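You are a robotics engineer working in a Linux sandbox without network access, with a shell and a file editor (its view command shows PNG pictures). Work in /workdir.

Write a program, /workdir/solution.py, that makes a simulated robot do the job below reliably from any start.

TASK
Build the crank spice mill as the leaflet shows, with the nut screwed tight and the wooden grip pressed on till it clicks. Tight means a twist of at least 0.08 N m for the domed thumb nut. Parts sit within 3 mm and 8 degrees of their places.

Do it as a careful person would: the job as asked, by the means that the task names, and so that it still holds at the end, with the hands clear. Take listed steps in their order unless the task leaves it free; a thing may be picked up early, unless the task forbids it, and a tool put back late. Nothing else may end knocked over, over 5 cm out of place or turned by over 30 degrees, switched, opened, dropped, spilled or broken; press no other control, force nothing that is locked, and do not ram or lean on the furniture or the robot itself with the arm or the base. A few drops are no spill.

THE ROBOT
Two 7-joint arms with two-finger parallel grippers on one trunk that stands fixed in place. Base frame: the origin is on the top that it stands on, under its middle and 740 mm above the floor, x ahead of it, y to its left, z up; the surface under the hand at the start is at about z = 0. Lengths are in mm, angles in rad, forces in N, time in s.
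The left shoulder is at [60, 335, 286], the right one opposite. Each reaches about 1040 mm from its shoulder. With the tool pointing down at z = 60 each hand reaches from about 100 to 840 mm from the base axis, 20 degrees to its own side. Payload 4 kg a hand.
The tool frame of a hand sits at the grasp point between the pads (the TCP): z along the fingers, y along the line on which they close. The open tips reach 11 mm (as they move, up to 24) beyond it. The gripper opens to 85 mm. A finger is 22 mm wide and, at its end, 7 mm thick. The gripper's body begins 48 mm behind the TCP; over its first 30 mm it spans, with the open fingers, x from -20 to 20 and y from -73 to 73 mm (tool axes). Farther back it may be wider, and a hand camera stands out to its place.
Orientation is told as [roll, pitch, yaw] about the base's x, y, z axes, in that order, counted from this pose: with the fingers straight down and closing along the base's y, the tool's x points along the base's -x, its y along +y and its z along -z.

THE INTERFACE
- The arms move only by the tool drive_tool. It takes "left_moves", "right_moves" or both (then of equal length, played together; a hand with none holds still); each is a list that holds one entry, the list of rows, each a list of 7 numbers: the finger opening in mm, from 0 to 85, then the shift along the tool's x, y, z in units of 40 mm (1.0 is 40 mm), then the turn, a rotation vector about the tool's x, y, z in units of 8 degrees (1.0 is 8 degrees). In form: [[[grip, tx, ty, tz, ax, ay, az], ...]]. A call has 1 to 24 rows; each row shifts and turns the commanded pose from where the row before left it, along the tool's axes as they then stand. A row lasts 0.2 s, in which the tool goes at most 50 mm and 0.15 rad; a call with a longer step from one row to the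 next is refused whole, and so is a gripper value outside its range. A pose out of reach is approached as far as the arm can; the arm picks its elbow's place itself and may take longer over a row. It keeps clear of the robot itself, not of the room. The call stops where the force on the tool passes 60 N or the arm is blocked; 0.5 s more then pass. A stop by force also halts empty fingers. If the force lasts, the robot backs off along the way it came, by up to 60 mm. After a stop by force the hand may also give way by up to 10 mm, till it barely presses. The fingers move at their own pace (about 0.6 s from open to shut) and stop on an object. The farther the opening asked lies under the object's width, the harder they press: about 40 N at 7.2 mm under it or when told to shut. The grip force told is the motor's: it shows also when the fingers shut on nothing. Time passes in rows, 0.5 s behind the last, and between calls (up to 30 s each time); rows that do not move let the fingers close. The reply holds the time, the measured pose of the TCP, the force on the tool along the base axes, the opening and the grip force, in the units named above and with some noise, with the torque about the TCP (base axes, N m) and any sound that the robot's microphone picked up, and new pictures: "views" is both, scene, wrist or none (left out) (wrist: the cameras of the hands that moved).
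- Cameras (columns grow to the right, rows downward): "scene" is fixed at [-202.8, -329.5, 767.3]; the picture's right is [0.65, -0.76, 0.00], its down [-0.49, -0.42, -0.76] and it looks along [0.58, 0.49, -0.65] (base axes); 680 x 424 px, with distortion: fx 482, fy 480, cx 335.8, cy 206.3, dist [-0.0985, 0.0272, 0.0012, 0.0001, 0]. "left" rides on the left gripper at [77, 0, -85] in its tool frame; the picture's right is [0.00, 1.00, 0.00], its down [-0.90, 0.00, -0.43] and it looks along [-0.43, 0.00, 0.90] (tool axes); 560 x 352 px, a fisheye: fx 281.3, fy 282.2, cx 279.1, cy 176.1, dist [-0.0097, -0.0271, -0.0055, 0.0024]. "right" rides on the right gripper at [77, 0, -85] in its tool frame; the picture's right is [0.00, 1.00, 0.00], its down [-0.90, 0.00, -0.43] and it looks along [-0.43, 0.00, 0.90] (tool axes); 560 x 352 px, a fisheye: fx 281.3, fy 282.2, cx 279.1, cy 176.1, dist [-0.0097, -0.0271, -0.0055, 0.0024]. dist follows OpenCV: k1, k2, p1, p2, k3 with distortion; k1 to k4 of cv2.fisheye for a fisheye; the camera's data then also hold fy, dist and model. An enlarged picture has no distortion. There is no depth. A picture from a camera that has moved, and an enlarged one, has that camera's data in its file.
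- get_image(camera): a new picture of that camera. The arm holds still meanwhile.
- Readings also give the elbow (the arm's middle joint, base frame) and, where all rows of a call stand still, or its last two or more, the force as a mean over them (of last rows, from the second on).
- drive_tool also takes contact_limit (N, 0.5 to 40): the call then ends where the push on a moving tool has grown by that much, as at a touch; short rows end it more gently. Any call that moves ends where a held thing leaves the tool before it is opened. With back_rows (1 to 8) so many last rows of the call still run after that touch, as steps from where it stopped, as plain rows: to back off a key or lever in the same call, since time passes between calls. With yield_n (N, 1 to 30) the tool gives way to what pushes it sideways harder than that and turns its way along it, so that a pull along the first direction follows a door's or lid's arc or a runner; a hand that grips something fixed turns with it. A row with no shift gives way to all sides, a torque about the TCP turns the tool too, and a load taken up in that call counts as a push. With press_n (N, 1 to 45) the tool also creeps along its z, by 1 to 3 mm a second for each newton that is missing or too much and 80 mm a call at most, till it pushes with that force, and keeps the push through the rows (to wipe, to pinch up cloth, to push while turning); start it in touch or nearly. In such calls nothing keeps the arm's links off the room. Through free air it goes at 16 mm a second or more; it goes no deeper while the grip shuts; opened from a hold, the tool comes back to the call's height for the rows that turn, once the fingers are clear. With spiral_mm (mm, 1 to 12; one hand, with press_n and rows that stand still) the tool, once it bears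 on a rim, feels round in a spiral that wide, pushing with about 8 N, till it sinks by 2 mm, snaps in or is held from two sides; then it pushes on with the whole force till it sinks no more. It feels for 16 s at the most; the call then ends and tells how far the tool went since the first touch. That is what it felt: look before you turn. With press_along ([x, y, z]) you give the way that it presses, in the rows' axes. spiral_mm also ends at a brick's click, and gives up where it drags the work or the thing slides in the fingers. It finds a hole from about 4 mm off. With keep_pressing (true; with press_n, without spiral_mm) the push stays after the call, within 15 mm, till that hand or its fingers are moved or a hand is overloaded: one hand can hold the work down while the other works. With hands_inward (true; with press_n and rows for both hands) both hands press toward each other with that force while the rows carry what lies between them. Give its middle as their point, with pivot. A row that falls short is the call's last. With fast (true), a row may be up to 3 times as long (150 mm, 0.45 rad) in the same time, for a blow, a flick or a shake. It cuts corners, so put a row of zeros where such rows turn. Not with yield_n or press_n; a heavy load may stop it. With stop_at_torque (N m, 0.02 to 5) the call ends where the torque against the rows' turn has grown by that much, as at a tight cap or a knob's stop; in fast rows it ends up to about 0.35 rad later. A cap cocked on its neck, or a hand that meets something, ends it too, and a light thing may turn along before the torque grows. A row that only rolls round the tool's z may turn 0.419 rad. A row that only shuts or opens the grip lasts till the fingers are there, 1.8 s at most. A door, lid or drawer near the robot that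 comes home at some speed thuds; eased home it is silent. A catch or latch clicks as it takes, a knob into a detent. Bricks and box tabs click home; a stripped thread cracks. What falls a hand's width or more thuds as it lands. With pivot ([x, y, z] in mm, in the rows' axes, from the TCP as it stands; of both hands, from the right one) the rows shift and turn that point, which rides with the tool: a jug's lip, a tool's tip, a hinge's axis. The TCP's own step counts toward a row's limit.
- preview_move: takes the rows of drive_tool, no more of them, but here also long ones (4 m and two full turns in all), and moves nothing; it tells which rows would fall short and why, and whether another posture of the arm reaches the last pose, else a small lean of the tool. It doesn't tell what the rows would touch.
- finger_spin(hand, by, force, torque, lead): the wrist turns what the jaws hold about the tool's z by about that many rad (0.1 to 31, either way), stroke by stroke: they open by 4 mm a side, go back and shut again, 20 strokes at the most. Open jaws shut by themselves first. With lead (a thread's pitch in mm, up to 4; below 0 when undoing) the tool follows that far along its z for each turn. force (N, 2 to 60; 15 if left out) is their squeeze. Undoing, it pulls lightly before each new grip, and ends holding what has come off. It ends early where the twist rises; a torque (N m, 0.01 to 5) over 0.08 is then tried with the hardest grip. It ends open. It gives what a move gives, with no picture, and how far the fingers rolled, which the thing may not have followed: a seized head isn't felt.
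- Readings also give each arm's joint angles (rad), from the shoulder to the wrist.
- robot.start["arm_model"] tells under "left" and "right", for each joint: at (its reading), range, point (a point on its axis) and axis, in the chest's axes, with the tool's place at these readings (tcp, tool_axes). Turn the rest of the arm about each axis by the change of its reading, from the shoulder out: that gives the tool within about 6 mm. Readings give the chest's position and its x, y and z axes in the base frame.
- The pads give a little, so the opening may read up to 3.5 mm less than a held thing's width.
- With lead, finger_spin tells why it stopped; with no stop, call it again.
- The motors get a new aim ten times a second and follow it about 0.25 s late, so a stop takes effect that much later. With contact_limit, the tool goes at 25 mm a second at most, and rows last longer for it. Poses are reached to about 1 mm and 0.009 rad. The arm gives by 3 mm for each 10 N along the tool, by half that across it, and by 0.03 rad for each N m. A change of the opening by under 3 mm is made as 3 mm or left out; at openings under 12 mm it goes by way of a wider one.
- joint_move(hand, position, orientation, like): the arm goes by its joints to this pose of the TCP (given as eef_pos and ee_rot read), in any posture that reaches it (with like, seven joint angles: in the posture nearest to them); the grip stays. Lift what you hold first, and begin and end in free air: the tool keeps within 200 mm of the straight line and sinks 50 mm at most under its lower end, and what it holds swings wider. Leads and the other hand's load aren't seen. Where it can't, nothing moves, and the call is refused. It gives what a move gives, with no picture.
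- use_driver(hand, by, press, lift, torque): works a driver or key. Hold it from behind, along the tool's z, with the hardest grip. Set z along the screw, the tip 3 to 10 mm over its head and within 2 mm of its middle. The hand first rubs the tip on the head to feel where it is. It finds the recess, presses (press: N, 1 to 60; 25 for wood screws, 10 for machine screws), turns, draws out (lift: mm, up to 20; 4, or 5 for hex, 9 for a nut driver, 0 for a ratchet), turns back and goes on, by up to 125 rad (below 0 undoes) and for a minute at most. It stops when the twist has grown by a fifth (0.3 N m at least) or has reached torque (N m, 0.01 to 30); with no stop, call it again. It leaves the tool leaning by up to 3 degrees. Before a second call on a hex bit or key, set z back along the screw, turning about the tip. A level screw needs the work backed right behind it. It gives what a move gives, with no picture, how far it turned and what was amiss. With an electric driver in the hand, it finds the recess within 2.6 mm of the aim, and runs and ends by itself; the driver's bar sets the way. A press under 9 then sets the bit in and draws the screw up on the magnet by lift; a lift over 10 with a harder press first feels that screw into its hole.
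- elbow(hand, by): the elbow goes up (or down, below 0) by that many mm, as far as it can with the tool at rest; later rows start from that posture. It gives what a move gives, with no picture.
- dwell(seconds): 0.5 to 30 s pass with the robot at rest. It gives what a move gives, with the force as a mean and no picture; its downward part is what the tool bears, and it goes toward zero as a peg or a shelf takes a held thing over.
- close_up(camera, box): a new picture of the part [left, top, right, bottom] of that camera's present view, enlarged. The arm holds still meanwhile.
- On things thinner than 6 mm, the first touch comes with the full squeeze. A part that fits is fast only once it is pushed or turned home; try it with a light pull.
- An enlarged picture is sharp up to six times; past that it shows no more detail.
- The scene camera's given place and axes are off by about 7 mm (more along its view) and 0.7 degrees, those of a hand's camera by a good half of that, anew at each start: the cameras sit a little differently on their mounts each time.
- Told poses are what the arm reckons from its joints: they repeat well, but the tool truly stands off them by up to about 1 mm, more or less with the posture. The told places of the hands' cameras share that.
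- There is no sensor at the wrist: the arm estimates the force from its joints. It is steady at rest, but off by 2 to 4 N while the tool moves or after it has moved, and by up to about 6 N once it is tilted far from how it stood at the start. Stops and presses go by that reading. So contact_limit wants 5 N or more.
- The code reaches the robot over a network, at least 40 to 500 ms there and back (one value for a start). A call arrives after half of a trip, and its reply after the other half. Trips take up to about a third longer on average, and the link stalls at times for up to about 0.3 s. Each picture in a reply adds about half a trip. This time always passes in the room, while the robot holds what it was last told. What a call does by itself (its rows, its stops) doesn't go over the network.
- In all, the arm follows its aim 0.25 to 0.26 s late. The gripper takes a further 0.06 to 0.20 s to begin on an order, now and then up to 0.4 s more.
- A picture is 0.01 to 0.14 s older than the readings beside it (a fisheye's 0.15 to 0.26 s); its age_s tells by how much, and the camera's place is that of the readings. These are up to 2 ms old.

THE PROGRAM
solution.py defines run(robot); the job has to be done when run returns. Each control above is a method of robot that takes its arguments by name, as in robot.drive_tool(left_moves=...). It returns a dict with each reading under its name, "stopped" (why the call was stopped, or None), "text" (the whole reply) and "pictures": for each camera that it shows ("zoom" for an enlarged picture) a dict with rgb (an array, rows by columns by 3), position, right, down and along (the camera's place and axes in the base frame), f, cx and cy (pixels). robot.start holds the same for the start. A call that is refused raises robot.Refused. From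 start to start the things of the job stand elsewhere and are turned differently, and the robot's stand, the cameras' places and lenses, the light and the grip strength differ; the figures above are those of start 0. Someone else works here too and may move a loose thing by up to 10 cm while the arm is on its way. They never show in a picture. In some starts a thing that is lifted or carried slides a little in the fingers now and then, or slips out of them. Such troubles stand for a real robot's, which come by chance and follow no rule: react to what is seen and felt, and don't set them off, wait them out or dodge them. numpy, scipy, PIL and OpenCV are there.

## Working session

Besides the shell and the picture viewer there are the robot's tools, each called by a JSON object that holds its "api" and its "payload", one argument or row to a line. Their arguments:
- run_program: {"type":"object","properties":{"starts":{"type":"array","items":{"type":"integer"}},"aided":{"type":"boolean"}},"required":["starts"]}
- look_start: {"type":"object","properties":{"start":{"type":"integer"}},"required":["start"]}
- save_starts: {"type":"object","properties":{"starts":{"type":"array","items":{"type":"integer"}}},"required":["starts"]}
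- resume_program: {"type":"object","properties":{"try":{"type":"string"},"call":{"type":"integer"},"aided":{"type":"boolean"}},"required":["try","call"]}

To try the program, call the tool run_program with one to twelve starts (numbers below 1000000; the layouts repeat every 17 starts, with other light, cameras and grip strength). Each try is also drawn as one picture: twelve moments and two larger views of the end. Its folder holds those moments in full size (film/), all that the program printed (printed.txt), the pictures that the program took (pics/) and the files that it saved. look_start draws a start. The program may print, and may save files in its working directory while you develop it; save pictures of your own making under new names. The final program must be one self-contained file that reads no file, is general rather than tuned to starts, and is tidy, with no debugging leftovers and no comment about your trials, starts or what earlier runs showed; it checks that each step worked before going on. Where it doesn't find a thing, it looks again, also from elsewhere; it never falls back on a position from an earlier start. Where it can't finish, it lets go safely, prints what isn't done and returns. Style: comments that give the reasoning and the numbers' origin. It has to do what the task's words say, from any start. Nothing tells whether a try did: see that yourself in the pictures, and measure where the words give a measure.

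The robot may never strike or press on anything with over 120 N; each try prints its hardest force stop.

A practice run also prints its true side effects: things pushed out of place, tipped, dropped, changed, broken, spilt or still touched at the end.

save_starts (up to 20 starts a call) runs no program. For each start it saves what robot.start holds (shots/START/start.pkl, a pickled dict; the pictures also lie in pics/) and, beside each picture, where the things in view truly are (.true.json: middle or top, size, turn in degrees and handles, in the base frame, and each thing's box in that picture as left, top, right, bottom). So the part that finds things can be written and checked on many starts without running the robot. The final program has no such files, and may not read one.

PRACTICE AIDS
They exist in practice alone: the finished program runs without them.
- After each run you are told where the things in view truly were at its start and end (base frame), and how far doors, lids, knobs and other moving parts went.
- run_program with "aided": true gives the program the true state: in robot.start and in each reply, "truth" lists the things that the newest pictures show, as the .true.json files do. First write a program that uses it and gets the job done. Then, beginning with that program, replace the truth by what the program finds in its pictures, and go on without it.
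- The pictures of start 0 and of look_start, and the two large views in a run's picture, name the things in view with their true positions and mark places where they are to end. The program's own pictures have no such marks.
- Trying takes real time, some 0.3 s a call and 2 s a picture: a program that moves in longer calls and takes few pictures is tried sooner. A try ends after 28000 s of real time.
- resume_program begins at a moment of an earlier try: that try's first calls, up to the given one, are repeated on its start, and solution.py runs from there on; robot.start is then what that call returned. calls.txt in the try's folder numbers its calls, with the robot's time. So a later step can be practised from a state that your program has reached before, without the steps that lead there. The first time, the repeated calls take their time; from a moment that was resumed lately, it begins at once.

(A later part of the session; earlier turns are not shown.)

```bash
cd /workdir; cat dev/p9d_builder.py
```

```text
# ======================================================================================
# Building the mill
# ======================================================================================

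# The height of each part's foot on the mill, from the parts' sizes. The nut and the grip
# rest that high before they are driven home.
SEATS = {"ring burr": 68.0, "spindle": 51.0, "hopper": 86.0, "cover": 130.0, "collar": 156.0,
         "setting ring": 168.0, "crank": 178.0, "nut": 192.3, "grip": 185.3}
# The height from which each part is let down: 4 mm over the first thing that it meets.
TIP_HEIGHT = SEATS["spindle"] + SPINDLE_TOP
ENTRIES = dict.fromkeys(SEATS, TIP_HEIGHT + 4) | {"ring burr": 90.0, "spindle": 103.0, "grip": 206.0}
TIGHT_CRANK, TIGHT_NUT = 178.8, 187.0  # the heights of their feet once the nut is tight
# How far the fingers may lean on a part that is put in its place. Past 0.55 rad the camera
# looks nearly level, and tells too little of the distance; a toppled spindle leaves no choice.
MOST_LEAN = {"nut": 0.06, "drawer": 0.12, "spindle": np.pi}
DRAWER_HOME = pose(None, [0, -50, 12])  # in the body's frame
LYING_FLAT = 25.0  # how far out the drawer still lies flat; at 43 mm it tips
PLINTH_REACH = 88.0  # from the body's axis to a corner of its plinth
FACING = -np.pi / 2  # the body's yaw with its mouth toward the robot
THREAD_PITCH = 0.8  # of M5
NUT_TORQUE = 0.15  # N m; about twice what counts as tight
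TRIES = 5  # for each step


def drawer_way(side):
    """The drawer's poses on its way in, in the body's frame. Its play of 1 mm to either side
    is no more than the error of measurement. So it comes down askew over the plinth, puts one
    corner in well clear of the mouth's side, leans on that side (the light body gives way),
    straightens, and goes in as far as the fingers beside it allow."""
    corner = ((36, -58, 25, 0.15), (36, -56, 13.5, 0.15), (36, -43, 13.5, 0.15),
              (40.5, -43, 13.5, 0.15), (41, -43, 13.5, 0), (40.5, -7, 13.5, 0))
    return [pose(about_z(side * askew), [side * x, y, z]) @ pose(None, [-side * 39, -86, 0])
            for x, y, z, askew in corner]


class Builder(Handler):
    """The leaflet's steps."""

    @property
    def body(self):
        return self.places["body"]

    # ---------------------------------------------------------------- the body

    def stand_body(self):
        """Stand the body with its mouth toward the robot, where the drawer has room."""
        self.locate("body")
        sides = sorted((self.body @ pose(about_z(yaw)) for yaw in circle(4)),
                       key=lambda frame: -frame[0, 1])
        # The side that faces the leaflet can't be seen; it is the one if no other is.
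        self.places["body"] = next((side for side in sides[:3] if self.shows_mouth(side)), sides[3])
        self.site, in_the_way = self.choose_site()
        for name in in_the_way:
            self.set_down(self.pick(name, for_use=False))
        if self.site is not self.body:
            self.slide_body()
            self.locate("body")
            if not self.shows_mouth(self.body):
                raise Trouble("the body's mouth doesn't face the robot")
            distance, angle = gap(self.body, self.site)
            if distance > 8 or angle > 0.1:
                raise Trouble("the body didn't get to its site")

    def choose_site(self):
        """Where to build, and the loose things that lie in the way there. Both hands work
        best about 400 mm ahead of the robot."""
        clouds = {name: carry(frame, SHAPES[name].cloud) for name, frame in self.places.items()
                  if name != "body"} | {"mast": MAST}
        loose = self.loose()

        def weigh(site, turning):
            rooms = {name: self.clearance([RUN_UP], site, cloud) for name, cloud in clouds.items()}
            for name, cloud in clouds.items() if turning else ():
                low = cloud[cloud[:, 2] < 90, :2] - site[:2, 3]
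                rooms[name] = min(rooms[name], np.linalg.norm(low, axis=1).min() - PLINTH_REACH)
            in_the_way = [name for name in loose if rooms[name] < 3]
            room = min(room for name, room in rooms.items() if name not in in_the_way)
            return tightness(room - 3) + len(in_the_way), site, in_the_way

        x, y = self.body[:2, 3]
        if 365 < x < 450 and abs(wrap(heading(self.body[:3, 0]) - FACING)) < 0.35:
            cost, site, in_the_way = weigh(self.body, False)
            if cost < 1:
                return site, in_the_way
        best = np.inf, None, None
        options = itertools.product(range(330, 451, 10), y + np.arange(-80, 81, 8), (0, -0.2, 0.2))
        for cost, place, askew in sorted(
                (np.hypot(ahead - x, aside - y) / 250 + abs(ahead - 400) / 80 + abs(askew),
                 (ahead, aside, 0), askew) for ahead, aside, askew in options):
            if cost < best[0]:
                extra, site, in_the_way = weigh(pose(about_z(FACING + askew), place), True)
                best = min(best, (cost + extra, site, in_the_way), key=cost_of)
        if best[1] is None:
            raise Trouble("there is no room to build")
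        return best[1:]

    def slide_body(self):
        """Take the body by its top, slide it to its site and turn it there."""
        start, middle, best = self.body, self.site[:3, 3], (np.inf, None)
        short = wrap(heading(self.site[:3, 0]) - heading(start[:3, 0]))
        for arm, spin in itertools.product(self.rig.arms, (short, short - np.sign(short) * 2 * np.pi)):
            obstacles = self.obstacles(arm, ["body"])
            way = [start] + [pose(about_z(angle) @ start[:3, :3], middle)
                             for angle in np.linspace(0, spin, int(abs(spin) / 0.15) + 2)]
            for grasp in grasps("body"):
                tools = [frame @ grasp.tool for frame in way]
                cost = max(map(arm.strain, tools)) + 0.15 * abs(spin)
                if cost < best[0]:
                    cost += tightness(min(self.clearance(gripper(54), tool, obstacles)
                                          for tool in tools) - 5)
                    best = min(best, (cost, (arm, grasp, way)), key=cost_of)
        if best[1] is None:
            raise Trouble("no hand can turn the body")
        arm, grasp, way = best[1]
        self.grasp("body", arm, grasp, 54)
        try:
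            arm.go(*(frame @ inverse(arm.load.hold) for frame in way[1:]), step=8, turn_step=0.08, rest=2)
        finally:
            self.release(arm)

    # ---------------------------------------------------------------- the hands' roles

    @property
    def driver(self):
        """The arm that drives the nut: the right one, on whose side the small parts lie, as far
        as it works at ease over the mill. That is up to 565 mm from its shoulder."""
        near = np.hypot(*(self.site[:3, 3] - self.rig.right.shoulder)[:2]) < 565
        return self.rig.right if near else self.rig.left

    @property
    def helper(self):
        return self.rig.other(self.driver)

    def sideways(self, bearing, radius, height, roll=0.0):
        """A level hand that points at the mill's axis; unrolled, its camera is on top."""
        return pose(downward(bearing + np.pi, -np.pi / 2) @ about_z(roll),
                    self.body[:3, 3] + radius * level(bearing) + height * UP)

    def crank_bearing(self):
        """Where the crank has to point for the helping hand to get at it."""
        helper = self.helper
        side = np.sign(helper.shoulder[1]) * np.pi / 2

        def cost(bearing):
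            fork = max(helper.strain(self.sideways(bearing, radius, 177))
                       for radius in (88, FORK_CLEAR))
            pliers = min(helper.strain(self.sideways(bearing, 89, 196, roll))
                         for roll in (-np.pi / 2, np.pi / 2))
            return max(fork, pliers) + 0.3 * abs(bearing - side)
        return min(side + np.arange(-0.3, 0.31, 0.1), key=cost)

    def seating(self, arm, name, hold, width):
        if np.pi - tilt(hold) > MOST_LEAN.get(name, 0.55):
            return np.inf, None
        if name == "drawer":
            if carry(inverse(hold), 0 * UP)[1] > 20:  # the fingers would stop it too far out
                return np.inf, None
            ways = [[self.body @ stop for stop in drawer_way(side)] for side in (-1, 1)]
        else:
            if name == "nut" and arm is not self.driver:
                return np.inf, None
            if name == "crank" and abs(hold[1, 1]) < np.cos(0.09):  # held by its pin, or askew
                return np.inf, None
            place = carry(self.places["crank"], PIN) if name == "grip" else self.body[:3, 3]
            ways = [[pose(about_z(yaw), [*place[:2], height])
                     for height in (ENTRIES[name] + 6, SEATS[name])] for yaw in circle(24)]
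            if name == "crank":  # the square may stand at any turn; it is turned on afterwards
                ways = [[pose(about_z(self.crank_bearing() + aside), place + height * UP)
                         for aside, height in ((-0.8, ENTRIES[name]), (0.8, ENTRIES[name]), (0, SEATS[name]))]]
        obstacles, best = self.obstacles(arm, [name]), (np.inf, None)
        blocks = gripper(min(WIDE_OPEN, width + 11))
        options = []
        for way in ways:
            tools = [frame @ inverse(hold) for frame in way]
            options.append((max(map(arm.strain, tools)), abs(arm.posture(tools[0])[0][6]), tools, way))
        for strain, roll, tools, way in sorted(options, key=lambda option: option[:2]):
            cost = strain + 0.05 * roll
            if strain < STRAIN_LIMIT and cost < best[0]:
                cost += tightness(min(self.clearance(blocks, tool, obstacles) for tool in tools))
                best = min(best, (cost, way), key=cost_of)
        return best

    # ---------------------------------------------------------------- the drawer

    def slide_drawer_in(self):
        if "drawer" not in self.built:
            self.enter_drawer()
        out = self.sight_drawer()
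        if out > 1.0:
            self.push_drawer(out)
            out = self.sight_drawer()
            if out > 1.5:
                raise Trouble(f"the drawer still stands out by {out:.1f} mm")

    def enter_drawer(self):
        arm = self.fetch("drawer")
        load = arm.load
        way = self.seating(arm, "drawer", load.hold, load.width)[1]
        self.travel(arm, way[0] @ inverse(load.hold))
        # The body is too light for a catch to be felt, so look again at the last moment.
        for _ in range(2):
            load.check()
            before = way[1] @ inverse(load.hold)
            arm.go(before, step=5, rest=1)
        arm.settle(before)
        stops = [arm.aim @ inverse(before) @ stop @ inverse(load.hold) for stop in way[2:]]
        if arm.drive(*np.repeat(stops, 3, axis=0), step=3, turn_step=0.03, contact_limit=TOUCH + 3):
            self.still_held(arm)
            arm.go(shifted(arm.aim, (before - arm.aim)[:3, 3]), step=5)
            raise Trouble("the drawer catches on the body's mouth")
        self.lower(arm, 1.0)
        self.release(arm)
        self.built.append("drawer")

    def sight_drawer(self):
        """Measure how far the drawer stands out of the body. Half in, it may have tipped over
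        the plinth's edge as far as its play allows."""
        self.locate("body")
        self.site = self.body
        front = carry(self.body, [0, -80, 32])
        view = self.look(None, front, 75, 200, heading(self.body[:3, 1]), 0.4)
        starts = [self.body @ pose(turn([droop, 0, 0]), [0, -62, 12]) @ pose(None, [0, 12 - out, 0])
                  for out in range(0, 67, 6) for droop in (0, 0.12)[:1 + (out > 30)]]
        found = max((fit(SHAPES["drawer"], start, [view], SLIDE + SWIVEL, 3.0,
                         [(SHAPES["body"], self.body)], self.body[:3, :3], (2, 20, 0, 0, 0, 0.03))
                     for start in starts), key=share_of)
        if found.share < SIGHTED:
            self.built.remove("drawer")
            raise Trouble("the drawer doesn't show in the body")
        self.places["drawer"] = found.frame
        return -carry(inverse(self.body @ DRAWER_HOME), found.frame[:3, 3])[1]

    def at_knob(self, yaw, middle, farther):
        """The tool's pose with the pads so much farther out than the middle of the drawer's
        knob, which is told in the frame of the drawer at home."""
        place = middle + [0, -farther, tip_reach(0) - 9]
        return self.body @ DRAWER_HOME @ pose(downward(yaw), place)

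    def push_drawer(self, out):
        """Push on the knob's end with the side of the shut fingers: a drawer that is held
        binds, and takes the body along. The body is too light to be felt, so the push goes by
        measure, 1.5 mm past home."""
        def pusher(yaw, out):
            return self.at_knob(yaw, KNOB_MIDDLE, 5 + PAD + out)

        def cost(option):
            arm, yaw = option
            obstacles = self.obstacles(arm, ["drawer"])
            return max(arm.effort(tool) + tightness(self.clearance(gripper(32), tool, obstacles))
                       for tool in (pusher(yaw, out), pusher(yaw, 0)))

        arm, yaw = min(itertools.product(self.rig.arms, (-np.pi / 2, np.pi / 2)), key=cost)
        if out > LYING_FLAT + 6:
            self.level_drawer(arm, yaw)
            arm.go(pusher(yaw, LYING_FLAT + 10), step=8, rest=1)
            arm.jaws(0)
        else:
            self.travel(arm, pusher(yaw, out + 10), 0)
        if not arm.drive(pusher(yaw, -1.5), step=3, contact_limit=TOUCH + 4, rest=2):
            arm.settle(pusher(yaw, -1.5), within=0.4)
        arm.go(pusher(yaw, 14), step=8)

    def level_drawer(self, arm, yaw):
        """A drawer that hangs over the plinth's edge jams when it is pushed. Lift it by its
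        knob, and bring it in till it lies flat. The pads reach 5 mm farther out than the knob's
        middle, for the palm to clear the body's top."""
        start = carry(inverse(self.body @ DRAWER_HOME) @ self.places["drawer"], KNOB_MIDDLE)
        over, there, lifted, end = (self.at_knob(yaw, middle, 5) for middle in (
            start + 40 * UP, start, KNOB_MIDDLE + [0, start[1] - KNOB_MIDDLE[1] + 1, 1.5],
            KNOB_MIDDLE + [0, -LYING_FLAT, 1]))
        self.travel(arm, over, 32)
        if arm.drive(there, step=4, contact_limit=TOUCH + 2, rest=1):
            raise Trouble("the fingers met something on their way down to the drawer's knob")
        arm.settle(there, within=0.5)
        arm.jaws(KNOB_WIDTH - 8)
        try:
            if not -3.5 < arm.width - KNOB_WIDTH < 2.5:
                raise Trouble(f"the jaws shut to {arm.width:.1f} mm on the drawer's knob")
            arm.drive(lifted, lifted, end, step=3, contact_limit=TOUCH + 6, rest=2)
        finally:
            arm.jaws(32)

    # ---------------------------------------------------------------- the stack

    def screens(self, arm, *without):
        """What may hide some of the mill from a hand's camera, as (shape, frame)."""
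        parts = [(SHAPES[name], self.places[name]) for name in self.built if name not in without]
        return parts + [(arm.load.shape, arm.load.frame)] if arm.load else parts

    def sight_body(self, arm):
        """Measure the body with the camera that has just measured the held part."""
        view = arm.zoom(carry(self.body, square(54, 40, 86).corners))
        found = fit(SHAPES["body"], self.body, [view], SLIDE + SWIVEL, 2.0, self.screens(arm),
                    sway=(2, 2, 2, 0.03, 0.03, 0.03))
        if found.share < 0.7 * SIGHTED:
            raise Trouble("the body doesn't show where it stood")
        self.note("body", found.frame)

    def sight_entry(self, arm, seat):
        """Measure what the held part has to go onto. Returns the part's pose over that."""
        name = arm.load.name
        if name in ("ring burr", "spindle", "hopper"):
            self.sight_body(arm)
            place = self.body[:3, 3]
        elif name == "grip":
            view = arm.zoom(ball(carry(self.places["crank"], PIN - 10 * UP), 25))
            found = fit(CRANK_END, self.places["crank"], [view], SLIDE, 2.5, self.screens(arm, "crank"))
            if found.share < SIGHTED:
                raise Trouble("the crank's pin doesn't show where it should")
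            place = carry(found.frame, PIN)
        else:
            view = arm.zoom(ball(carry(self.places["spindle"], 134 * UP), 22))
            tip = fit_tip(self.places["spindle"], view, self.screens(arm, "spindle")).frame
            self.places["spindle"], place = tip, tip[:3, 3]
            if name == "crank":
                yaw = heading(seat[:3, 0])
                seat = pose(about_z(yaw + wrap(heading(tip[:3, 0]) - yaw, np.pi / 2)))
        return pose(seat[:3, :3], [*place[:2], ENTRIES[name]])

    def sink(self, arm, height, step, slack, pushes=3):
        """Lower the held part to a height, give or take the slack. A part that has met a
        chamfer slides in at a further push; if it stays caught, lift it off again."""
        load = arm.load
        for _ in range(pushes):
            self.lower(arm, load.frame[2, 3] - height + slack - 1.5, step)
            if load.frame[2, 3] < height + slack:
                return
        short = load.frame[2, 3] - SEATS[load.name]
        arm.go(shifted(arm.aim, (ENTRIES[load.name] + 6 - load.frame[2, 3]) * UP), step=8)
        raise Trouble(f"the {load.name} catches {short:.1f} mm over its seat")

    def put_on(self, name):
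        """Bring a part to its seat. Returns the arm, which still holds it."""
        arm = self.fetch(name)
        load = arm.load
        seat = self.seating(arm, name, load.hold, load.width)[1][-1]
        # First wait beyond the place, so that the camera sees that past the part.
        over = pose(seat[:3, :3], [*seat[:2, 3], ENTRIES[name] + 6]) @ inverse(load.hold)
        beyond = {"crank": 16, "hopper": 0, "spindle": 25}.get(name, load.shape.high[0] + 6)
        aside = [-beyond, 0, 0]
        if name == "crank" and load.hold[0, 0] > 0:  # its arm lies between its eye and the camera
            aside = [load.hold[0, 3] - 25, 20, 0]
        self.travel(arm, shifted(over, about_z(heading(over[:3, 0])) @ aside))
        load.check()
        entry = self.sight_entry(arm, seat)
        arm.go(shifted(entry, 6 * UP) @ inverse(load.hold), entry @ inverse(load.hold), step=15, rest=1)
        arm.settle(entry @ inverse(load.hold))
        # The stops on the way, with the step down to each: the hand is set right again
        # wherever a close fit begins.
        axis = pose(entry[:3, :3], self.body[:3, 3])
        stops = {"spindle": [(entry, 64, 3)], "hopper": [(entry, 101, 5)],
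                 "cover": [(entry, 178, 1.5), (axis, 139, 3)], "collar": [(entry, 176, 1.5)],
                 "setting ring": [(entry, 176, 1.5)], "crank": [(entry, 190, 1.5)]}.get(name, [])
        for under, height, step in stops:
            self.sink(arm, height, step, 1.5)
            arm.settle(upright(under, height) @ inverse(load.hold))
        if name == "grip":  # on the pin's tip it would bend the crank down by 9 mm at each push
            self.sink(arm, SEATS[name] - 1, 1.2, 2.0, pushes=1)
        else:  # nothing that a part could catch on lies less than 5 mm over its seat
            self.sink(arm, SEATS[name], 0.8 if name == "crank" else 1.2, 3.5)
        if name == "crank":
            self.turn_on_axis(arm, wrap(heading(seat[:3, 0]) - heading(entry[:3, 0])), 1.0)
        return arm

    def turn_on_axis(self, arm, spin, lift=0.0):
        """Turn a held part that sits on the spindle, with that in the middle of its play."""
        held = arm.load.frame
        start = upright(pose(held[:3, :3], self.body[:3, 3]), held[2, 3] + lift)
        way = [start @ pose(about_z(angle)) @ inverse(arm.load.hold)
               for angle in np.linspace(0, spin, int(abs(spin) / 0.1) + 2)]
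        arm.go(*way, rest=2)
        arm.settle(way[-1], within=0.5)

    def stack(self, name):
        """Put a part on the mill and let go of it."""
        arm = self.put_on(name)
        self.release(arm)
        self.places[name] = pose(about_z(heading(self.places[name][:3, 0])),
                                 self.body[:3, 3] + SEATS[name] * UP)
        self.built.append(name)

    # ---------------------------------------------------------------- nut and grip

    def sight_crank(self, tight):
        """Measure where the crank points and how it hangs. Returns its bearing."""
        arm = self.helper if self.driver.load else self.driver
        crank = self.places["crank"]
        # It turns freely, so a wider look follows if it isn't where it was.
        for radius, swings in ((65, (0, -0.1, 0.1)), (100, np.arange(-0.8, 0.81, 0.1))):
            middle = carry(crank, [105 - radius, 0, 8])
            views = [self.look(arm, middle, radius, 100 + radius, arm.easy_yaw(middle) + roll, 0.45)
                     for roll in (-0.7, 0.7)]
            starts = [pose(about_z(heading(crank[:3, 0]) + swing) @ turn([0, droop, 0]), crank[:3, 3])
                      for swing in swings for droop in (0.02, 0.15)]
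            found = max((fit(SHAPES["crank"], start, views, range(6), 3.0, self.screens(arm, "crank"),
                             sway=(3, 3, 3, 0.1, 0.1, 0.2)) for start in starts), key=share_of)
            if found.share >= SIGHTED:
                break
        else:
            raise Trouble("the crank doesn't show on the spindle")
        frame = found.frame
        if tight:  # the pictures tell its distance to 1 mm only; the nut fixes its height better
            sight = np.mean([view.camera[:3, 3] for view in views], axis=0) - middle
            frame = shifted(frame, sight / sight[2] * (TIGHT_CRANK - frame[2, 3]))
        if "grip" in self.built:
            self.places["grip"] = frame @ inverse(crank) @ self.places["grip"]
        self.places["crank"] = frame
        return heading(frame[:3, 0])

    def screw_nut_on(self):
        """One hand turns the nut, while the other's open fingers keep the crank from turning."""
        driver, helper = self.driver, self.helper
        bearing = self.sight_crank(tight=False)
        if "nut" in self.built:
            self.take_nut(driver, 0.0)
        else:
            self.put_on("nut")
            self.built.append("nut")
        self.places["nut"], driver.load, driver.needed = driver.load.frame, None, True
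        fork, away = (self.sideways(bearing, radius, 177) for radius in (88, FORK_CLEAR))
        try:
            self.travel(helper, away, 40)
            helper.go(fork, step=10, rest=1)
            helper.settle(fork, within=0.5)
            helper.jaws(17)
            tight = self.tighten(driver)
        finally:
            driver.jaws(PINCHES["nut"][0] + 11)
        driver.go(shifted(driver.aim, 35 * UP), step=10)
        driver.needed = False
        helper.jaws(40)
        helper.go(away, step=10)
        if not tight:
            raise Trouble("the nut turns without getting tight")
        self.places["nut"] = pose(None, self.body[:3, 3] + TIGHT_NUT * UP)

    def tighten(self, arm):
        """Spin the nut down. True once it has stood the torque twice running."""
        rolled, stops = 0.0, 0
        while stops < 2 and rolled < 70:  # 5.3 mm of thread take about 42 rad
            reply = self.rig.call("finger_spin", hand=arm.side, by=1.0 if stops else 12.0,
                                  force=15, torque=NUT_TORQUE, lead=THREAD_PITCH)
            rolled += max(1.0, reply["fingers rolled"])
            stops = stops + 1 if "torque" in (reply["stopped"] or "") else 0
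            arm.aim, arm.opening = arm.pose, arm.width
            on_axis = [*self.body[:2, 3], arm.aim[2, 3]]
            arm.settle(pose(downward(heading(-arm.aim[:3, 0])), on_axis), within=0.5)
        return stops == 2

    def take_nut(self, arm, spin):
        """Grip the nut on the spindle from above, with room in the wrist for a turn."""
        width, height = PINCHES["nut"]
        self.places["nut"] = pose(None, self.places["nut"][:3, 3])
        yaw = arm.easy_yaw(self.body[:3, 3]) - spin / 2
        self.grasp("nut", arm, pinch(height * UP, yaw, 0.0, width), width + 15)

    def press_grip_on(self):
        """Set the grip on the pin. Pressing on it would bend the crank and tip the mill, so
        the helping hand then squeezes grip and crank together, like pliers."""
        self.sight_crank(tight=True)
        if "grip" not in self.built:
            self.rig.snapped = False
            self.release(self.put_on("grip"))
            self.built.append("grip")
        helper = self.helper
        bearing = heading(self.places["grip"][:3, 3] - self.body[:3, 3])
        middle = self.places["grip"][2, 3] + (33 - 7) / 2  # from the crank's underside to the grip's top
        roll = min((-np.pi / 2, np.pi / 2),
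                   key=lambda roll: helper.strain(self.sideways(bearing, 89, middle, roll)))
        upright, away, pliers = (self.sideways(bearing, radius, middle, angle) for radius, angle
                                 in ((FORK_CLEAR, 0), (FORK_CLEAR, roll), (89, roll)))
        self.travel(helper, upright, 66)
        helper.go(away, rest=1)
        helper.settle(away, within=0.6)
        met = helper.drive(helper.aim @ inverse(away) @ pliers, step=5, contact_limit=TOUCH + 2, rest=1)
        squeezed = helper.width
        if not met:
            helper.settle(pliers, within=0.6)
            helper.jaws(0)
            helper.drive(helper.aim, rest=5)
            squeezed = helper.width
            helper.jaws(66)
        helper.go(away, step=10)
        helper.go(upright)
        if squeezed < 32:  # crank and grip are 39 mm high together, crank and pin 24
            self.built.remove("grip")
            self.bench.upset.add("grip")
            raise Trouble("the grip is not on its pin")
        if not self.rig.snapped:
            raise Trouble("the grip didn't click")

    def point_crank(self):
        """Turn the crank by the nut, the way that tightens it, to where the leaflet shows it,
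        and set the spindle in the middle of its play."""
        arm, bearing = self.driver, self.sight_crank(tight=True)
        spin = wrap(heading(self.body[:3, 0]) - bearing + np.pi - 0.3) - np.pi + 0.3
        self.take_nut(arm, spin)
        held = arm.load.frame
        self.turn_on_axis(arm, spin)
        for name in ("crank", "grip"):
            self.places[name] = arm.load.frame @ inverse(held) @ self.places[name]
        self.release(arm)
        off = wrap(self.sight_crank(tight=True) - heading(self.body[:3, 0]))
        if abs(off) > 0.06:
            raise Trouble(f"the crank points {np.degrees(off):.0f} degrees aside")

    # ---------------------------------------------------------------- the whole job

    def attempt(self, step):
        """Try a step till it works. True if it did."""
        self.tried.clear()
        for count in range(TRIES):
            try:
                if count:
                    self.recover()
                for arm in self.rig.arms:  # a hold that has failed twice is given up
                    if count == 2 and arm.load and arm.load.name != "spindle":
                        self.set_down(arm)
                step()
                return True
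            except Trouble as trouble:
                print(f"trouble: {trouble}")
        return False

    def build(self):
        """Returns the steps that aren't done."""
        steps = {"look over the bench": self.survey, "stand the body ready": self.stand_body,
                 "slide the drawer in": self.slide_drawer_in}
        for name in list(SEATS)[:-2]:
            steps[f"put the {name} on"] = functools.partial(self.stack, name)
        steps |= {"screw the nut tight": self.screw_nut_on, "press the grip on": self.press_grip_on,
                  "point the crank": self.point_crank}
        undone = list(steps)
        while undone and self.attempt(steps[undone[0]]):
            print(f"done: {undone.pop(0)}")
        return undone

    def let_go(self, arm):
        """Set down what a hand holds: on a free place, or else on whatever lies under it."""
        if arm.load and not self.attempt(lambda: arm.load and self.set_down(arm)) and arm.load:
            self.lower(arm, arm.load.frame[2, 3])
            self.release(arm)

    def finish(self, complete):
        """Leave the hands empty and clear of the work."""
        if not complete:
            self.attempt(self.recover)
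            for arm in self.rig.arms:
                self.attempt(functools.partial(self.let_go, arm))
        for arm in self.parks:
            self.attempt(functools.partial(self.park, arm))


def run(robot):
    builder = Builder(robot)
    undone = builder.build()
    builder.finish(complete=not undone)
    print("not done: " + "; ".join(undone) if undone else "the mill is built")
```

```bash
cd /workdir; cat dev/p9c_handler.py dev/p9a_mover.py
```

```text
# ======================================================================================
# Taking things up and setting them down
# ======================================================================================

TOUCH = 6.0  # N; the force reading wanders by up to 4 N in a move
PAD = 11.0  # half a pad's width; things are held that far in from the fingertips as well
LEANS = (0, -0.25, 0.25, -0.45, 0.45, -0.65, 0.65)
# The yaws and leans at which a turned part that lies on its side is taken from above. With
# the first two it can be stood up, as the camera clears the bench both before and after.
FROM_ABOVE = ((0, -0.72), (np.pi, 0.85), (0, -1.2), (np.pi, 1.2), (0, -1.57), (np.pi, 1.57),
              (0, -1.9), (np.pi, 1.9))
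RESTING = 1.5  # the cost of setting a thing down to take it anew, against strain and lean
# How wide a round thing is where it is pinched, and how far over its foot the fingertips
# end: that keeps them off what it will sit on.
PINCHES = {"ring burr": (52, 20.5), "cover": (24, 15.5), "collar": (18, 2.5),
           "setting ring": (35, 2), "nut": (23.3, 2), "grip": (27.8, 10)}
# How far a held thing may have slid along, and turned about, these axes: the level one in the
# pads' plane, the line on which they close, and the one along which its weight pulls.
SLIP = (1.0, 0.4, 3.0, 0.015, 0.1, 0.015)
RUN_UP = Box((-60, 60), (-195, 0), (6, 60))  # the room that the drawer needs before the body

Grasp = collections.namedtuple("Grasp", "cost tool width")


def pinch(point, yaw, lean, width, cost=0.0):
    """A grasp with the pads' middle over a point and their lowest corner at its height."""
    axes = downward(yaw, lean)
    pad = np.add(point, PAD * (np.cos(lean) + abs(np.sin(lean))) * UP)
    return Grasp(cost + abs(lean), pose(axes, pad - (tip_reach(width) - PAD) * axes[:, 2]), width)


def grasps(name, toppled=False):
    """The ways to take a thing; the tool's poses are in the thing's frame."""
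    if name == "hopper":  # wider than the jaws: pinch its rim, along the slope of its wall
        return [Grasp(0.0, pose(turn(np.cross(UP, outward) * 0.33) @ downward(yaw),
                                45 * outward + 47.2 * UP), 6.7)
                for yaw in circle(16) for outward in (level(yaw + np.pi / 2), level(yaw - np.pi / 2))]
    if name == "body":  # between the hole in its top and one of its sides
        return [Grasp(0.0, pose(downward(side + yaw), 35.6 * level(side) + 89 * UP), 34.5)
                for side in circle(4) for yaw in (-np.pi / 2, np.pi / 2)]
    if name == "drawer":  # just behind its front, as it goes in, or else where it balances
        return [pinch([0, y, 8], yaw, lean, 78, 0.1 * (y < 42))
                for lean in LEANS for y in (14, 28, 42) for yaw in (-np.pi / 2, np.pi / 2)]
    if name == "spindle" and toppled:  # by its shaft, where that is well off the bench
        return [pinch([0, 0, 62], yaw, lean, 8.0) for yaw, lean in FROM_ABOVE]
    if name == "spindle":  # by its square
        return [pinch([0, 0, 127], yaw, lean, 5.9) for yaw in circle(4) for lean in LEANS[:5]]
    if name == "crank":  # best by its eye, with its whole length in the camera's view
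        found = [pinch([x, 0, height], yaw, lean, 11.6 if x else 17.8,
                       x / 100 + 0.15 * (bool(x) == bool(yaw)) + 0.2 * height)
                 for x in (0, 28, 44, 58) for yaw in (0, np.pi) for lean in LEANS
                 for height in (1.0, 2.5)]
        # Where it lies along a rim or rolled against one, it can be fetched out by its pin.
        return found + [pinch([PIN[0], 0, height], yaw, lean, 6.0, 0.6 + height / 20)
                        for yaw in (-np.pi / 2, np.pi / 2) for height in (7.5, 13)
                        for lean in ((-0.8, 0.8) if toppled else LEANS)]
    width, height = PINCHES[name]
    return [pinch(height * UP, yaw, lean, width, RESTING * (abs(lean) > LYING))
            for yaw, lean in (FROM_ABOVE if toppled else itertools.product(circle(24), LEANS))]


def retreat(tool, opening, points):
    """The step back along the fingers that puts their tips 12 mm over these points, or so far
    short of them."""
    beyond = points - carry(tool, tip_reach(opening) * UP)
    over = (12 + beyond[:, 2].max()) / max(-tool[2, 2], 0.01)
    return pose(None, -min(over, 12 - np.min(beyond @ tool[:3, 2])) * UP)


def tightness(room):
    """The cost of working with so many mm to spare."""
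    return np.inf if room < 1.0 else max(0.0, 8 - room) / 7


class Load:
    """A thing in a gripper. `hold` is its pose in the tool's frame."""

    def __init__(self, arm, name, home, view):
        self.arm, self.name, self.shape = arm, name, SHAPES[name]
        self.home, self.width = home, arm.width
        self.hold = self.taken = inverse(arm.pose) @ home
        # One picture tells distance poorly, but with much the same error each time. So later
        # fits are compared with this one, made while the thing still stands at a known height.
        self.seen = self.fitted(view)

    @property
    def frame(self):
        return self.arm.pose @ self.hold

    def lost(self):
        return self.arm.width < self.width - 2.5

    def bounds(self):
        return Placed(self.shape.box, self.hold[:3, 3], self.hold[:3, :3])

    def fitted(self, view, drop=0.0, swing=0.0):
        """The fit, in the tool's frame, of the thing after a slide by about `drop` mm or a swing
        about the pads by that angle. The hopper swings about its rim, the rest in the pads' plane."""
        closing = view.tool[:3, 1]
        across = unit(np.cross(closing, UP))
        axes = np.stack([across, closing, np.cross(across, closing)], axis=1)
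        on_rim = self.name == "hopper"
        pads = carry(view.tool, (tip_reach(self.width) - PAD) * UP)
        start = (pose(turn(swing * (across if on_rim else closing)), pads - drop * axes[:, 2])
                 @ shifted(view.tool @ self.taken, -pads))
        found = fit(self.shape, start, [view], range(6), 1.5, axes=axes,
                    sway=np.multiply(SLIP, [1, 3, 1, 3, 1, 1] if on_rim else 1))
        found.frame = inverse(view.tool) @ found.frame
        return found

    def check(self):
        """Look whether the thing has slid in the fingers, and follow it if it has."""
        view = self.arm.zoom(self.shape.surround(self.frame))
        found = self.fitted(view)
        # Edges that lie close together can pass for each other, so a slide has to fit better,
        # and a swing better still.
        swings = itertools.product((0, 3), (-0.2, -0.13, -0.07, 0.07, 0.13, 0.2))
        for margin, moves in ((0.08, [(drop, 0) for drop in range(-6, 22, 3)]), (0.13, swings)):
            other = max((self.fitted(view, *move) for move in moves), key=share_of)
            found = other if other.share > found.share + margin else found
        if found.share < 0.5 * self.seen.share:
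            raise Trouble(f"the {self.name} doesn't show in the fingers as it did")
        before, after = (carry(each.frame, self.shape.cloud) for each in (self.seen, found))
        across = np.cross(after - before, unit(before - self.arm.mount[:3, 3]))
        slid = np.linalg.norm(across, axis=1).mean() > 0.5
        self.hold = found.frame @ inverse(self.seen.frame) @ self.taken if slid else self.taken


class Handler(Finder):
    """Picks things up so that they can be used, if need be by way of a rest on the bench."""

    def __init__(self, robot):
        super().__init__(robot)
        self.tried = []  # the grasps of the present step, as (arm, the tool's pose)

    def seating(self, arm, name, hold, width):
        """The cost of putting a thing that is held so in its place, and its poses on the way."""
        raise NotImplementedError

    def loose(self):
        """The things that may be moved out of the way; the spindle needs its socket."""
        return [name for name in self.places
                if name not in ("spindle", "body", *FURNITURE, *self.built)]

    def reaching(self, arm, tool):
        """The cost of taking something with the tool there: near, upright grasps are best, and
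        one that has just been tried gives way to others."""
        if arm.strain(tool) > STRAIN_LIMIT:
            return np.inf
        gaps = [gap(tool, earlier) for other, earlier in self.tried if other is arm]
        return (arm.effort(tool) + 2 * max(0, angle_between(tool[:3, 2], -UP) - 0.7)
                + sum(0.6 if angle < 0.4 else 0.2 for distance, angle in gaps if distance < 50))

    def plan(self, name, for_use, without=()):
        """The best (arm, grasp, opening) for a thing, or None."""
        frame, best = self.places[name], (np.inf, None)
        toppled = tilt(frame) > LYING
        obstacles = {arm: self.obstacles(arm, (name, *without)) for arm in self.rig.arms}
        options = [(grasp.cost + self.reaching(arm, frame @ grasp.tool), arm, grasp)
                   for arm in self.rig.arms for grasp in grasps(name, toppled)]
        for cost, arm, grasp in sorted(options, key=cost_of):
            if cost >= best[0]:
                break
            tool = frame @ grasp.tool
            lack = max(0, 0.6 - self.headroom(gripper(grasp.width), tool))
            if lack > 9 * toppled:  # a toppled thing may be taken nearer to the pads' edges
                continue
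            tool = shifted(tool, lack * UP)
            grasp = grasp._replace(tool=inverse(frame) @ tool)
            squeeze, opening = min(
                (extra + tightness(self.clearance(gripper(opening) + gripper(grasp.width)[4:],
                                                  tool, obstacles[arm])), opening)
                for spare, extra in ((15, 0), (7, 0.2))
                for opening in [min(WIDE_OPEN, grasp.width + spare)])
            before = tool @ retreat(tool, opening, carry(frame, SHAPES[name].cloud))
            cost += (squeeze + 0.5 * max(0, arm.strain(shifted(tool, 80 * UP)) - 0.5)
                     + tightness(self.clearance(gripper(WIDE_OPEN), before, obstacles[arm])))
            if for_use and cost < best[0]:
                cost += min(RESTING * (1 + len(self.tried)),
                            self.seating(arm, name, inverse(grasp.tool), grasp.width)[0])
            if cost < best[0]:
                best = cost, (arm, grasp, opening)
        return best[1]

    def blocker(self, name, plan):
        """The loose thing that lies on this one or leaves no room for the fingers, if any."""
        shape, frame = SHAPES[name], self.places[name]
        loose = [other for other in self.loose() if other != name]
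        for other in loose if name in PINCHES else ():
            points = carry(self.places[other], SHAPES[other].cloud) - carry(frame, shape.middle)
            if np.any(np.linalg.norm(points[points[:, 2] > 0, :2], axis=1) < shape.high[0] - 1):
                return other
        if plan is None:
            for other in sorted(loose, key=lambda other: gap(frame, self.places[other])[0])[:2]:
                if self.plan(name, False, [other]):
                    return other
            raise Trouble(f"no hand can get at the {name}")
        return None

    def pick(self, name, for_use=True):
        """Take a thing up, and return the arm that holds it."""
        if name not in self.places:
            self.seek(name)
        plan = self.plan(name, for_use)
        if plan:  # measure it with the camera of the hand that takes it, and from the same side
            self.locate(name, plan[0], heading(-(self.places[name] @ plan[1].tool)[:3, 0]))
        else:
            self.locate(name)
        plan = self.plan(name, for_use)
        blocker = self.blocker(name, plan)
        if blocker and for_use:
            self.set_down(self.pick(blocker, False))
            return self.pick(name)
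        if plan is None:
            raise Trouble(f"no hand can get at the {name}")
        arm, grasp, opening = plan
        self.tried.append((arm, self.places[name] @ grasp.tool))
        self.grasp(name, arm, grasp, opening)
        arm.go(shifted(arm.aim, 25 * UP), step=8)
        return arm

    def grasp(self, name, arm, grasp, opening):
        shape = SHAPES[name]

        def glance(frame, doubt, free=SLIDE):
            view = arm.zoom(shape.surround(frame))
            found = fit(shape, frame, [view], free, doubt, self.bench.neighbours(name, frame),
                        sway=(3, 3, 1.5, 0.1, 0.1, 0.1))
            if found.share < 0.7 * SIGHTED:
                raise Trouble(f"the {name} is not where it was measured")
            return found.frame, view

        tool = self.places[name] @ grasp.tool
        back = retreat(tool, opening, carry(self.places[name], shape.cloud))
        self.travel(arm, tool @ back, opening)
        self.places[name], _ = glance(self.places[name], 2.0)
        tool = self.places[name] @ grasp.tool
        arm.go(tool @ back, rest=1)
        arm.settle(tool @ back, within=0.6)
        if arm.drive(arm.aim @ inverse(back), step=4, contact_limit=TOUCH + 2, rest=1):
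            arm.go(arm.aim @ back, step=10)
            raise Trouble(f"the fingers met something on their way down to the {name}")
        arm.settle(tool, within=0.4)
        arm.jaws(grasp.width - 8 if name == "drawer" else 0)
        try:
            if not -3.5 < arm.width - grasp.width < 2.5:
                raise Trouble(f"the jaws shut to {arm.width:.1f} mm on the {name}")
            free = {"crank": range(6), "spindle": SLIDE + TILT, "drawer": SLIDE + SWIVEL,
                    "body": SLIDE + SWIVEL}.get(name, SLIDE)
            free = range(6) if tilt(self.places[name]) > ASKEW else free
            frame, view = glance(arm.pose @ inverse(grasp.tool), 1.5, free)
        except Trouble:
            arm.jaws(opening)
            arm.go(arm.aim @ back, step=10)
            raise
        arm.load = Load(arm, name, frame, view)
        del self.places[name]

    def lower(self, arm, by, step=2.5):
        """Go straight down till a touch. True if there was one."""
        stopped = arm.drive(shifted(arm.aim, -by * UP), step=step, contact_limit=TOUCH, rest=2)
        self.still_held(arm)
        return bool(stopped)

    def still_held(self, arm):
        if arm.load and arm.load.lost():
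            raise Trouble(f"the {arm.load.name} has slipped out of the fingers")

    def release(self, arm):
        """Let go, and draw the fingers back along themselves till they are clear of the thing."""
        load, frame = arm.load, arm.load.frame
        arm.jaws(load.width + 11)
        self.places[load.name], arm.load = frame, None
        arm.go(arm.aim @ retreat(arm.aim, arm.opening, carry(frame, load.shape.cloud)),
               step=10, rest=2)

    def resting_place(self, arm, takers):
        """A free place from which one of these arms easily takes the held thing again. What
        can't be stood up as it is held is laid down with room for a grasp that allows it."""
        load, best = arm.load, (np.inf, None)
        stances = [] if load.name == "spindle" else [pose()]  # it stands only in its socket
        if tilt(load.home) > ASKEW:
            stances += [shifted(stance, -3 * UP) for stance in toppled_stances(load.name)[:1]]
        if not stances:
            return load.home
        body, obstacles = self.places["body"], self.obstacles(arm)
        if load.name != "drawer" and "drawer" not in self.built:
            obstacles = np.vstack([obstacles, carry(self.site, RUN_UP.surface(15.0))])
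        blocks, outline = gripper(min(WIDE_OPEN, load.width + 11)), [load.shape.box]

        def standing_up(frame):
            tools = [frame @ grasp.tool for grasp in grasps(load.name, True)[:2]]
            return 2 * RESTING + min(
                min(self.reaching(taker, tool) for taker in takers)
                + tightness(self.clearance(gripper(60), tool, obstacles) - 10) for tool in tools)

        ahead = body[:3, 3] - [170, 0, 0]
        spots = [np.array([x, body[1, 3] + aside, 0]) for x in range(150, 451, 30)
                 for aside in range(-330, 331, 30)]
        costs = [np.linalg.norm(spot - ahead) / 600 + min(
            taker.effort(pose(downward(taker.easy_yaw(spot)), spot + 25 * UP))
            for taker in takers) for spot in spots]
        for stance, (cost, spot) in itertools.product(stances, sorted(zip(costs, spots), key=cost_of)):
            lying, centring = tilt(stance) > LYING, carry(stance, load.shape.middle) * [-1, -1, 0]
            for yaw in circle(12) if cost + 0.3 + 2 * RESTING * lying < best[0] else ():
                frame = (pose(about_z(yaw), spot + self.bench.floor(spot) * UP)
                         @ shifted(stance, centring))
                tool = frame @ inverse(load.hold)
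                total = cost + self.reaching(arm, tool)
                if total < best[0] and self.headroom(blocks, tool) > -1:
                    total += tightness(min(self.clearance(outline, frame, obstacles) - 20,
                                           self.clearance(blocks, tool, obstacles)))
                    total += standing_up(frame) if lying and total < best[0] else 0
                    best = min(best, (total, frame), key=cost_of)
        if best[1] is None:
            raise Trouble(f"there is no room to set the {load.name} down")
        return best[1]

    def set_down(self, arm, takers=()):
        frame = self.resting_place(arm, takers or self.rig.arms)
        hover = shifted(frame, 20 * UP)
        self.travel(arm, hover @ inverse(arm.load.hold))
        arm.load.check()
        arm.go(hover @ inverse(arm.load.hold), rest=1)
        self.lower(arm, 21)
        self.release(arm)

    def fetch(self, name):
        """Get a thing into a hand that can put it in its place. Returns that arm."""
        for _ in range(4):
            arm = next((arm for arm in self.rig.arms if arm.load), None) or self.pick(name)
            load = arm.load
            # What lay askew is measured better once it has been stood up, if it can stand.
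            steady = tilt(load.home) < ASKEW or name in ("spindle", "crank")
            if (load.name == name and steady
                    and self.seating(arm, name, load.hold, load.width)[0] < np.inf):
                return arm
            self.set_down(arm, [taker for taker in self.rig.arms if load.name == name and any(
                self.seating(taker, name, inverse(grasp.tool), grasp.width)[0] < 1
                for grasp in grasps(name)[:28])])
        raise Trouble(f"the {name} can't be taken in a way that suits its place")


# ======================================================================================
# Getting about
# ======================================================================================

WRIST_CEILING = 580.0  # a shelf hangs over the bench from 640 mm up
CARRY_HEIGHT = 62.0  # over every low part, also one that has been moved unseen
PARK_HEIGHT = 245.0  # over the finished mill, which is 211 mm high
FORK_CLEAR = 150.0  # so far from the mill's axis, a level hand's tips are clear of the crank
STRAIN_LIMIT = 0.8
COLUMN = Lathe([(0, 0), (52, 0), (52, 190), (72, 210), (72, 360), (0, 360)]).surface(8.0)
MAST = rod(58, 0, 330).surface(8.0)


def cost_of(option):
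    return option[0]


class Mover:
    """Moves the hands about the bench, clear of what is known to stand there."""

    def __init__(self, robot):
        self.rig = Rig(robot)
        self.bench = Bench()
        self.places = self.bench.places
        self.middle = 0.0  # the y of the middle of the work
        self.parks = {}

    def pillars(self):
        """Points on the robot's own mast and shoulders."""
        return [MAST, *(COLUMN + arm.shoulder * [1, 1, 0] for arm in self.rig.arms)]

    def obstacles(self, arm, without=(), at_once=False):
        """Points on all that this hand could run into. Unless the other hand has to stay
        where it is, plans count on its being parked by then."""
        other = self.rig.other(arm)
        there = other.pose if other.needed or at_once else self.parks[other]
        clouds = self.pillars() + [carry(there, block.surface(10.0)) for block in self.hand(other)]
        clouds += [carry(frame, SHAPES[name].cloud) for name, frame in self.places.items()
                   if name not in without]
        return np.vstack(clouds)

    def clearance(self, blocks, tool, obstacles):
        """How near these blocks in the tool's frame come to an obstacle, up to 30 mm. There are
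        walls 195 mm behind the leaflet's foot, and 600 to 700 mm to the right of the work."""
        corners = np.vstack([block.corners for block in blocks])
        local = carry(inverse(tool), obstacles)
        near = local[np.all((local > corners.min(0) - 30) & (local < corners.max(0) + 30), axis=1)]
        x, y, _ = carry(tool, corners).T
        return min(self.places["leaflet"][0, 3] + 180 - x.max(), y.min() - (self.middle - 590),
                   *(block.distance(near).min(initial=30.0) for block in blocks))

    def headroom(self, blocks, tool):
        """How high the lowest corner of these blocks is over the bench or a tray's floor."""
        corners = carry(tool, np.vstack([block.corners for block in blocks]))
        return min(corner[2] - self.bench.floor(corner)
                   for corner in corners[np.argsort(corners[:, 2])[:8]])

    def hand(self, arm):
        """The gripper and what it holds, as blocks."""
        blocks = gripper(arm.width if arm.load else max(arm.opening, arm.width))
        return blocks + [arm.load.bounds()] if arm.load else blocks

    def travel(self, arm, goal, opening=None):
        """Up, across and down to the goal, once the other hand is out of the way."""
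        other = self.rig.other(arm)
        if not other.needed:
            self.park(other)
        self.cross(arm, goal, opening)

    def park(self, arm):
        if gap(arm.aim, self.parks[arm])[0] > 5:
            self.cross(arm, self.parks[arm])

    def cross(self, arm, goal, opening=None):
        """Empty jaws go to the new opening on the way across, when they are clear."""
        opening = arm.opening if arm.load or opening is None else opening
        way = self.find_way(arm, goal, self.hand(arm) + gripper(opening) * (opening != arm.opening))
        if opening != arm.opening and way[0][2, 3] > arm.aim[2, 3] + 1:
            arm.go(way[0])
        arm.opening = opening
        for part in np.array_split(way, len(way) // 14 + 1):
            arm.go(*part, rest=1)
            arm.raise_elbow()

    def find_way(self, arm, goal, blocks):
        """The poses that lead to the goal, if need be by way of a place with room to unwind."""
        roll = arm.read("joint angles")[6] * arm.mirror[6]
        obstacles = self.obstacles(arm, at_once=True)
        best = self.leg(arm, [arm.aim, goal], roll, blocks, obstacles)
        for aside, height in itertools.product((0, -0.5, 0.5), (PARK_HEIGHT, 150)):
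            hub = arm.hanging(heading(goal[:3, 3] - arm.shoulder) + aside, 380, height)
            if best[0] > 1.5 and self.clearance(blocks, hub, obstacles) > 15:
                costs, (first, second) = zip(self.leg(arm, [arm.aim, hub], roll, blocks, obstacles),
                                             self.leg(arm, [hub, goal], 0.0, blocks, obstacles))
                best = min(best, (max(costs) + 0.3, first + second), key=cost_of)
        if best[0] == np.inf:
            raise Trouble(f"the {arm.side} hand has no free way")
        return best[1]

    def leg(self, arm, ends, roll, blocks, obstacles):
        """The cost and the poses of a way straight up, across as low as is free, and down."""
        goal, best = ends[1], (np.inf, [])
        if np.hypot(*(goal - ends[0])[:2, 3]) > 60:
            ends = [shifted(end, max(0, CARRY_HEIGHT - self.headroom(blocks, end)) * UP)
                    for end in ends]
        low, high = sorted(end[2, 3] for end in ends)
        # Past a strain of 1.2 the arm falls short or turns over.
        limit = max(1.2, *(arm.strain(end) + 0.1 for end in ends))
        for height in np.arange(low, max(high, WRIST_CEILING - HAND) + 20, 20):
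            above = [shifted(end, max(0, height - end[2, 3]) * UP) for end in ends]
            routes = [(arm.route_strain(route, roll) + 0.004 * len(route), [above[0], *route])
                      for route in arm.routes(*above)]
            for cost, route in sorted(routes, key=cost_of):
                cost += (height - low) / 400
                if cost < best[0] and max(map(arm.strain, route)) < limit:
                    between = [blend(a, b, 0.5) for a, b in zip(route, route[1:])]
                    room = min(self.clearance(blocks, tool, obstacles) for tool in route + between)
                    if room > 1.0:
                        cost += max(0, 15 - room) / 15
                        best = min(best, (cost, [*route, goal]), key=cost_of)
            if best[0] < 0.45 + (height - low) / 400:
                break
        return best

    def draw_in(self, arm):
        """Bring a hand in from under the shelf, so that it is free to rise in a swing."""
        low = shifted(arm.aim, (PARK_HEIGHT - arm.aim[2, 3]) * UP)
        near = arm.hanging(heading(low[:3, 3] - arm.shoulder), 310, PARK_HEIGHT)
        arm.drive(low, pose(low[:3, :3], near[:3, 3]), rest=1)

    def vantage(self, arm, point, radius, height, yaw, slant):
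        """The reachable pose with a free view of a point that is nearest to the wished one,
        after its cost."""
        blocks, obstacles = gripper(WIDE_OPEN), self.obstacles(arm)
        changes = itertools.product(wrap(circle(16)), (0, -0.15, 0.15, -0.3, 0.3, 0.5),
                                    (0, -0.3, 0.3, -0.55, 0.55), (0, 0.25, -0.2, 0.5))
        for cost, (aside, flatter, lean, farther) in sorted(
                ((np.abs(change) @ [0.5, 1.5, 0.7, 1.2], change) for change in changes),
                key=cost_of):
            tool = arm.looking_at(point, height * (1 + farther), yaw + aside, slant + flatter, lean)
            # The picture spans -0.18 to 1.06 rad from the fingers' line; the palm hides its end.
            if not (0 <= slant + flatter + lean <= 0.8 and arm.strain(tool) < 0.6
                    and tool[2, 3] - HAND * tool[2, 2] <= WRIST_CEILING):
                continue
            sight = carry(tool, arm.mount[:3, 3]) - point
            along = np.clip((obstacles - point) @ unit(sight), radius + 10, np.linalg.norm(sight))
            if (np.linalg.norm(obstacles - point - np.outer(along, unit(sight)), axis=1).min() > 8
                    and self.headroom(blocks, tool) > 25
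                    and self.clearance(blocks, tool, obstacles) > 15):
                return 2 * cost + arm.effort(tool), tool
        return np.inf, None

    def viewer(self, point, radius, height, yaw, slant):
        """The empty arm that gets such a view most easily; the yaw may be left to it."""
        def cost(arm):
            wish = arm.easy_yaw(point) if yaw is None else yaw
            return self.vantage(arm, point, radius, height, wish, slant)[0]
        return min((arm for arm in self.rig.arms if not arm.load), key=cost)

    def face(self, arm, point, *view):
        """Bring a hand's camera to such a view."""
        tool = self.vantage(arm, point, *view)[1]
        if tool is None:
            raise Trouble(f"the {arm.side} hand can't get a view of {np.round(point)}")
        self.travel(arm, tool, WIDE_OPEN)

    def look(self, arm, point, radius, *view):
        """An enlarged picture of what lies within the radius round a point. With None for the
        arm, the better one is taken."""
        arm = arm or self.viewer(point, radius, *view)
        self.face(arm, point, radius, *view)
        return arm.zoom(ball(point, radius))

    def recover(self):
        """After trouble: note what was dropped, and draw both hands back from the work."""
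        for arm in self.rig.arms:
            arm.needed = False
            if arm.load and arm.load.lost():
                self.places[arm.load.name] = self.bench.landing(arm.load.name, arm.load.frame)
                self.bench.upset.add(arm.load.name)
                arm.load = None
            if not arm.load and arm.aim[2, 2] > -0.3:  # a level hand leaves the crank backward
                within = FORK_CLEAR - np.hypot(*(arm.aim - self.places["body"])[:2, 3])
                if within > 5:
                    arm.jaws(66)
                    arm.drive(arm.aim @ pose(None, -min(within, 60) * UP), step=10)
            else:
                higher = [shifted(arm.aim, rise * UP) for rise in (80, 60, 40, 20)]
                for tool in higher:
                    if tool[2, 3] < PARK_HEIGHT + 20 and arm.strain(tool) < STRAIN_LIMIT:
                        arm.drive(tool, step=15)
                        break
        for arm in self.parks:
            if arm.turned_over():
                self.draw_in(arm)
                arm.swing(self.parks[arm])
```

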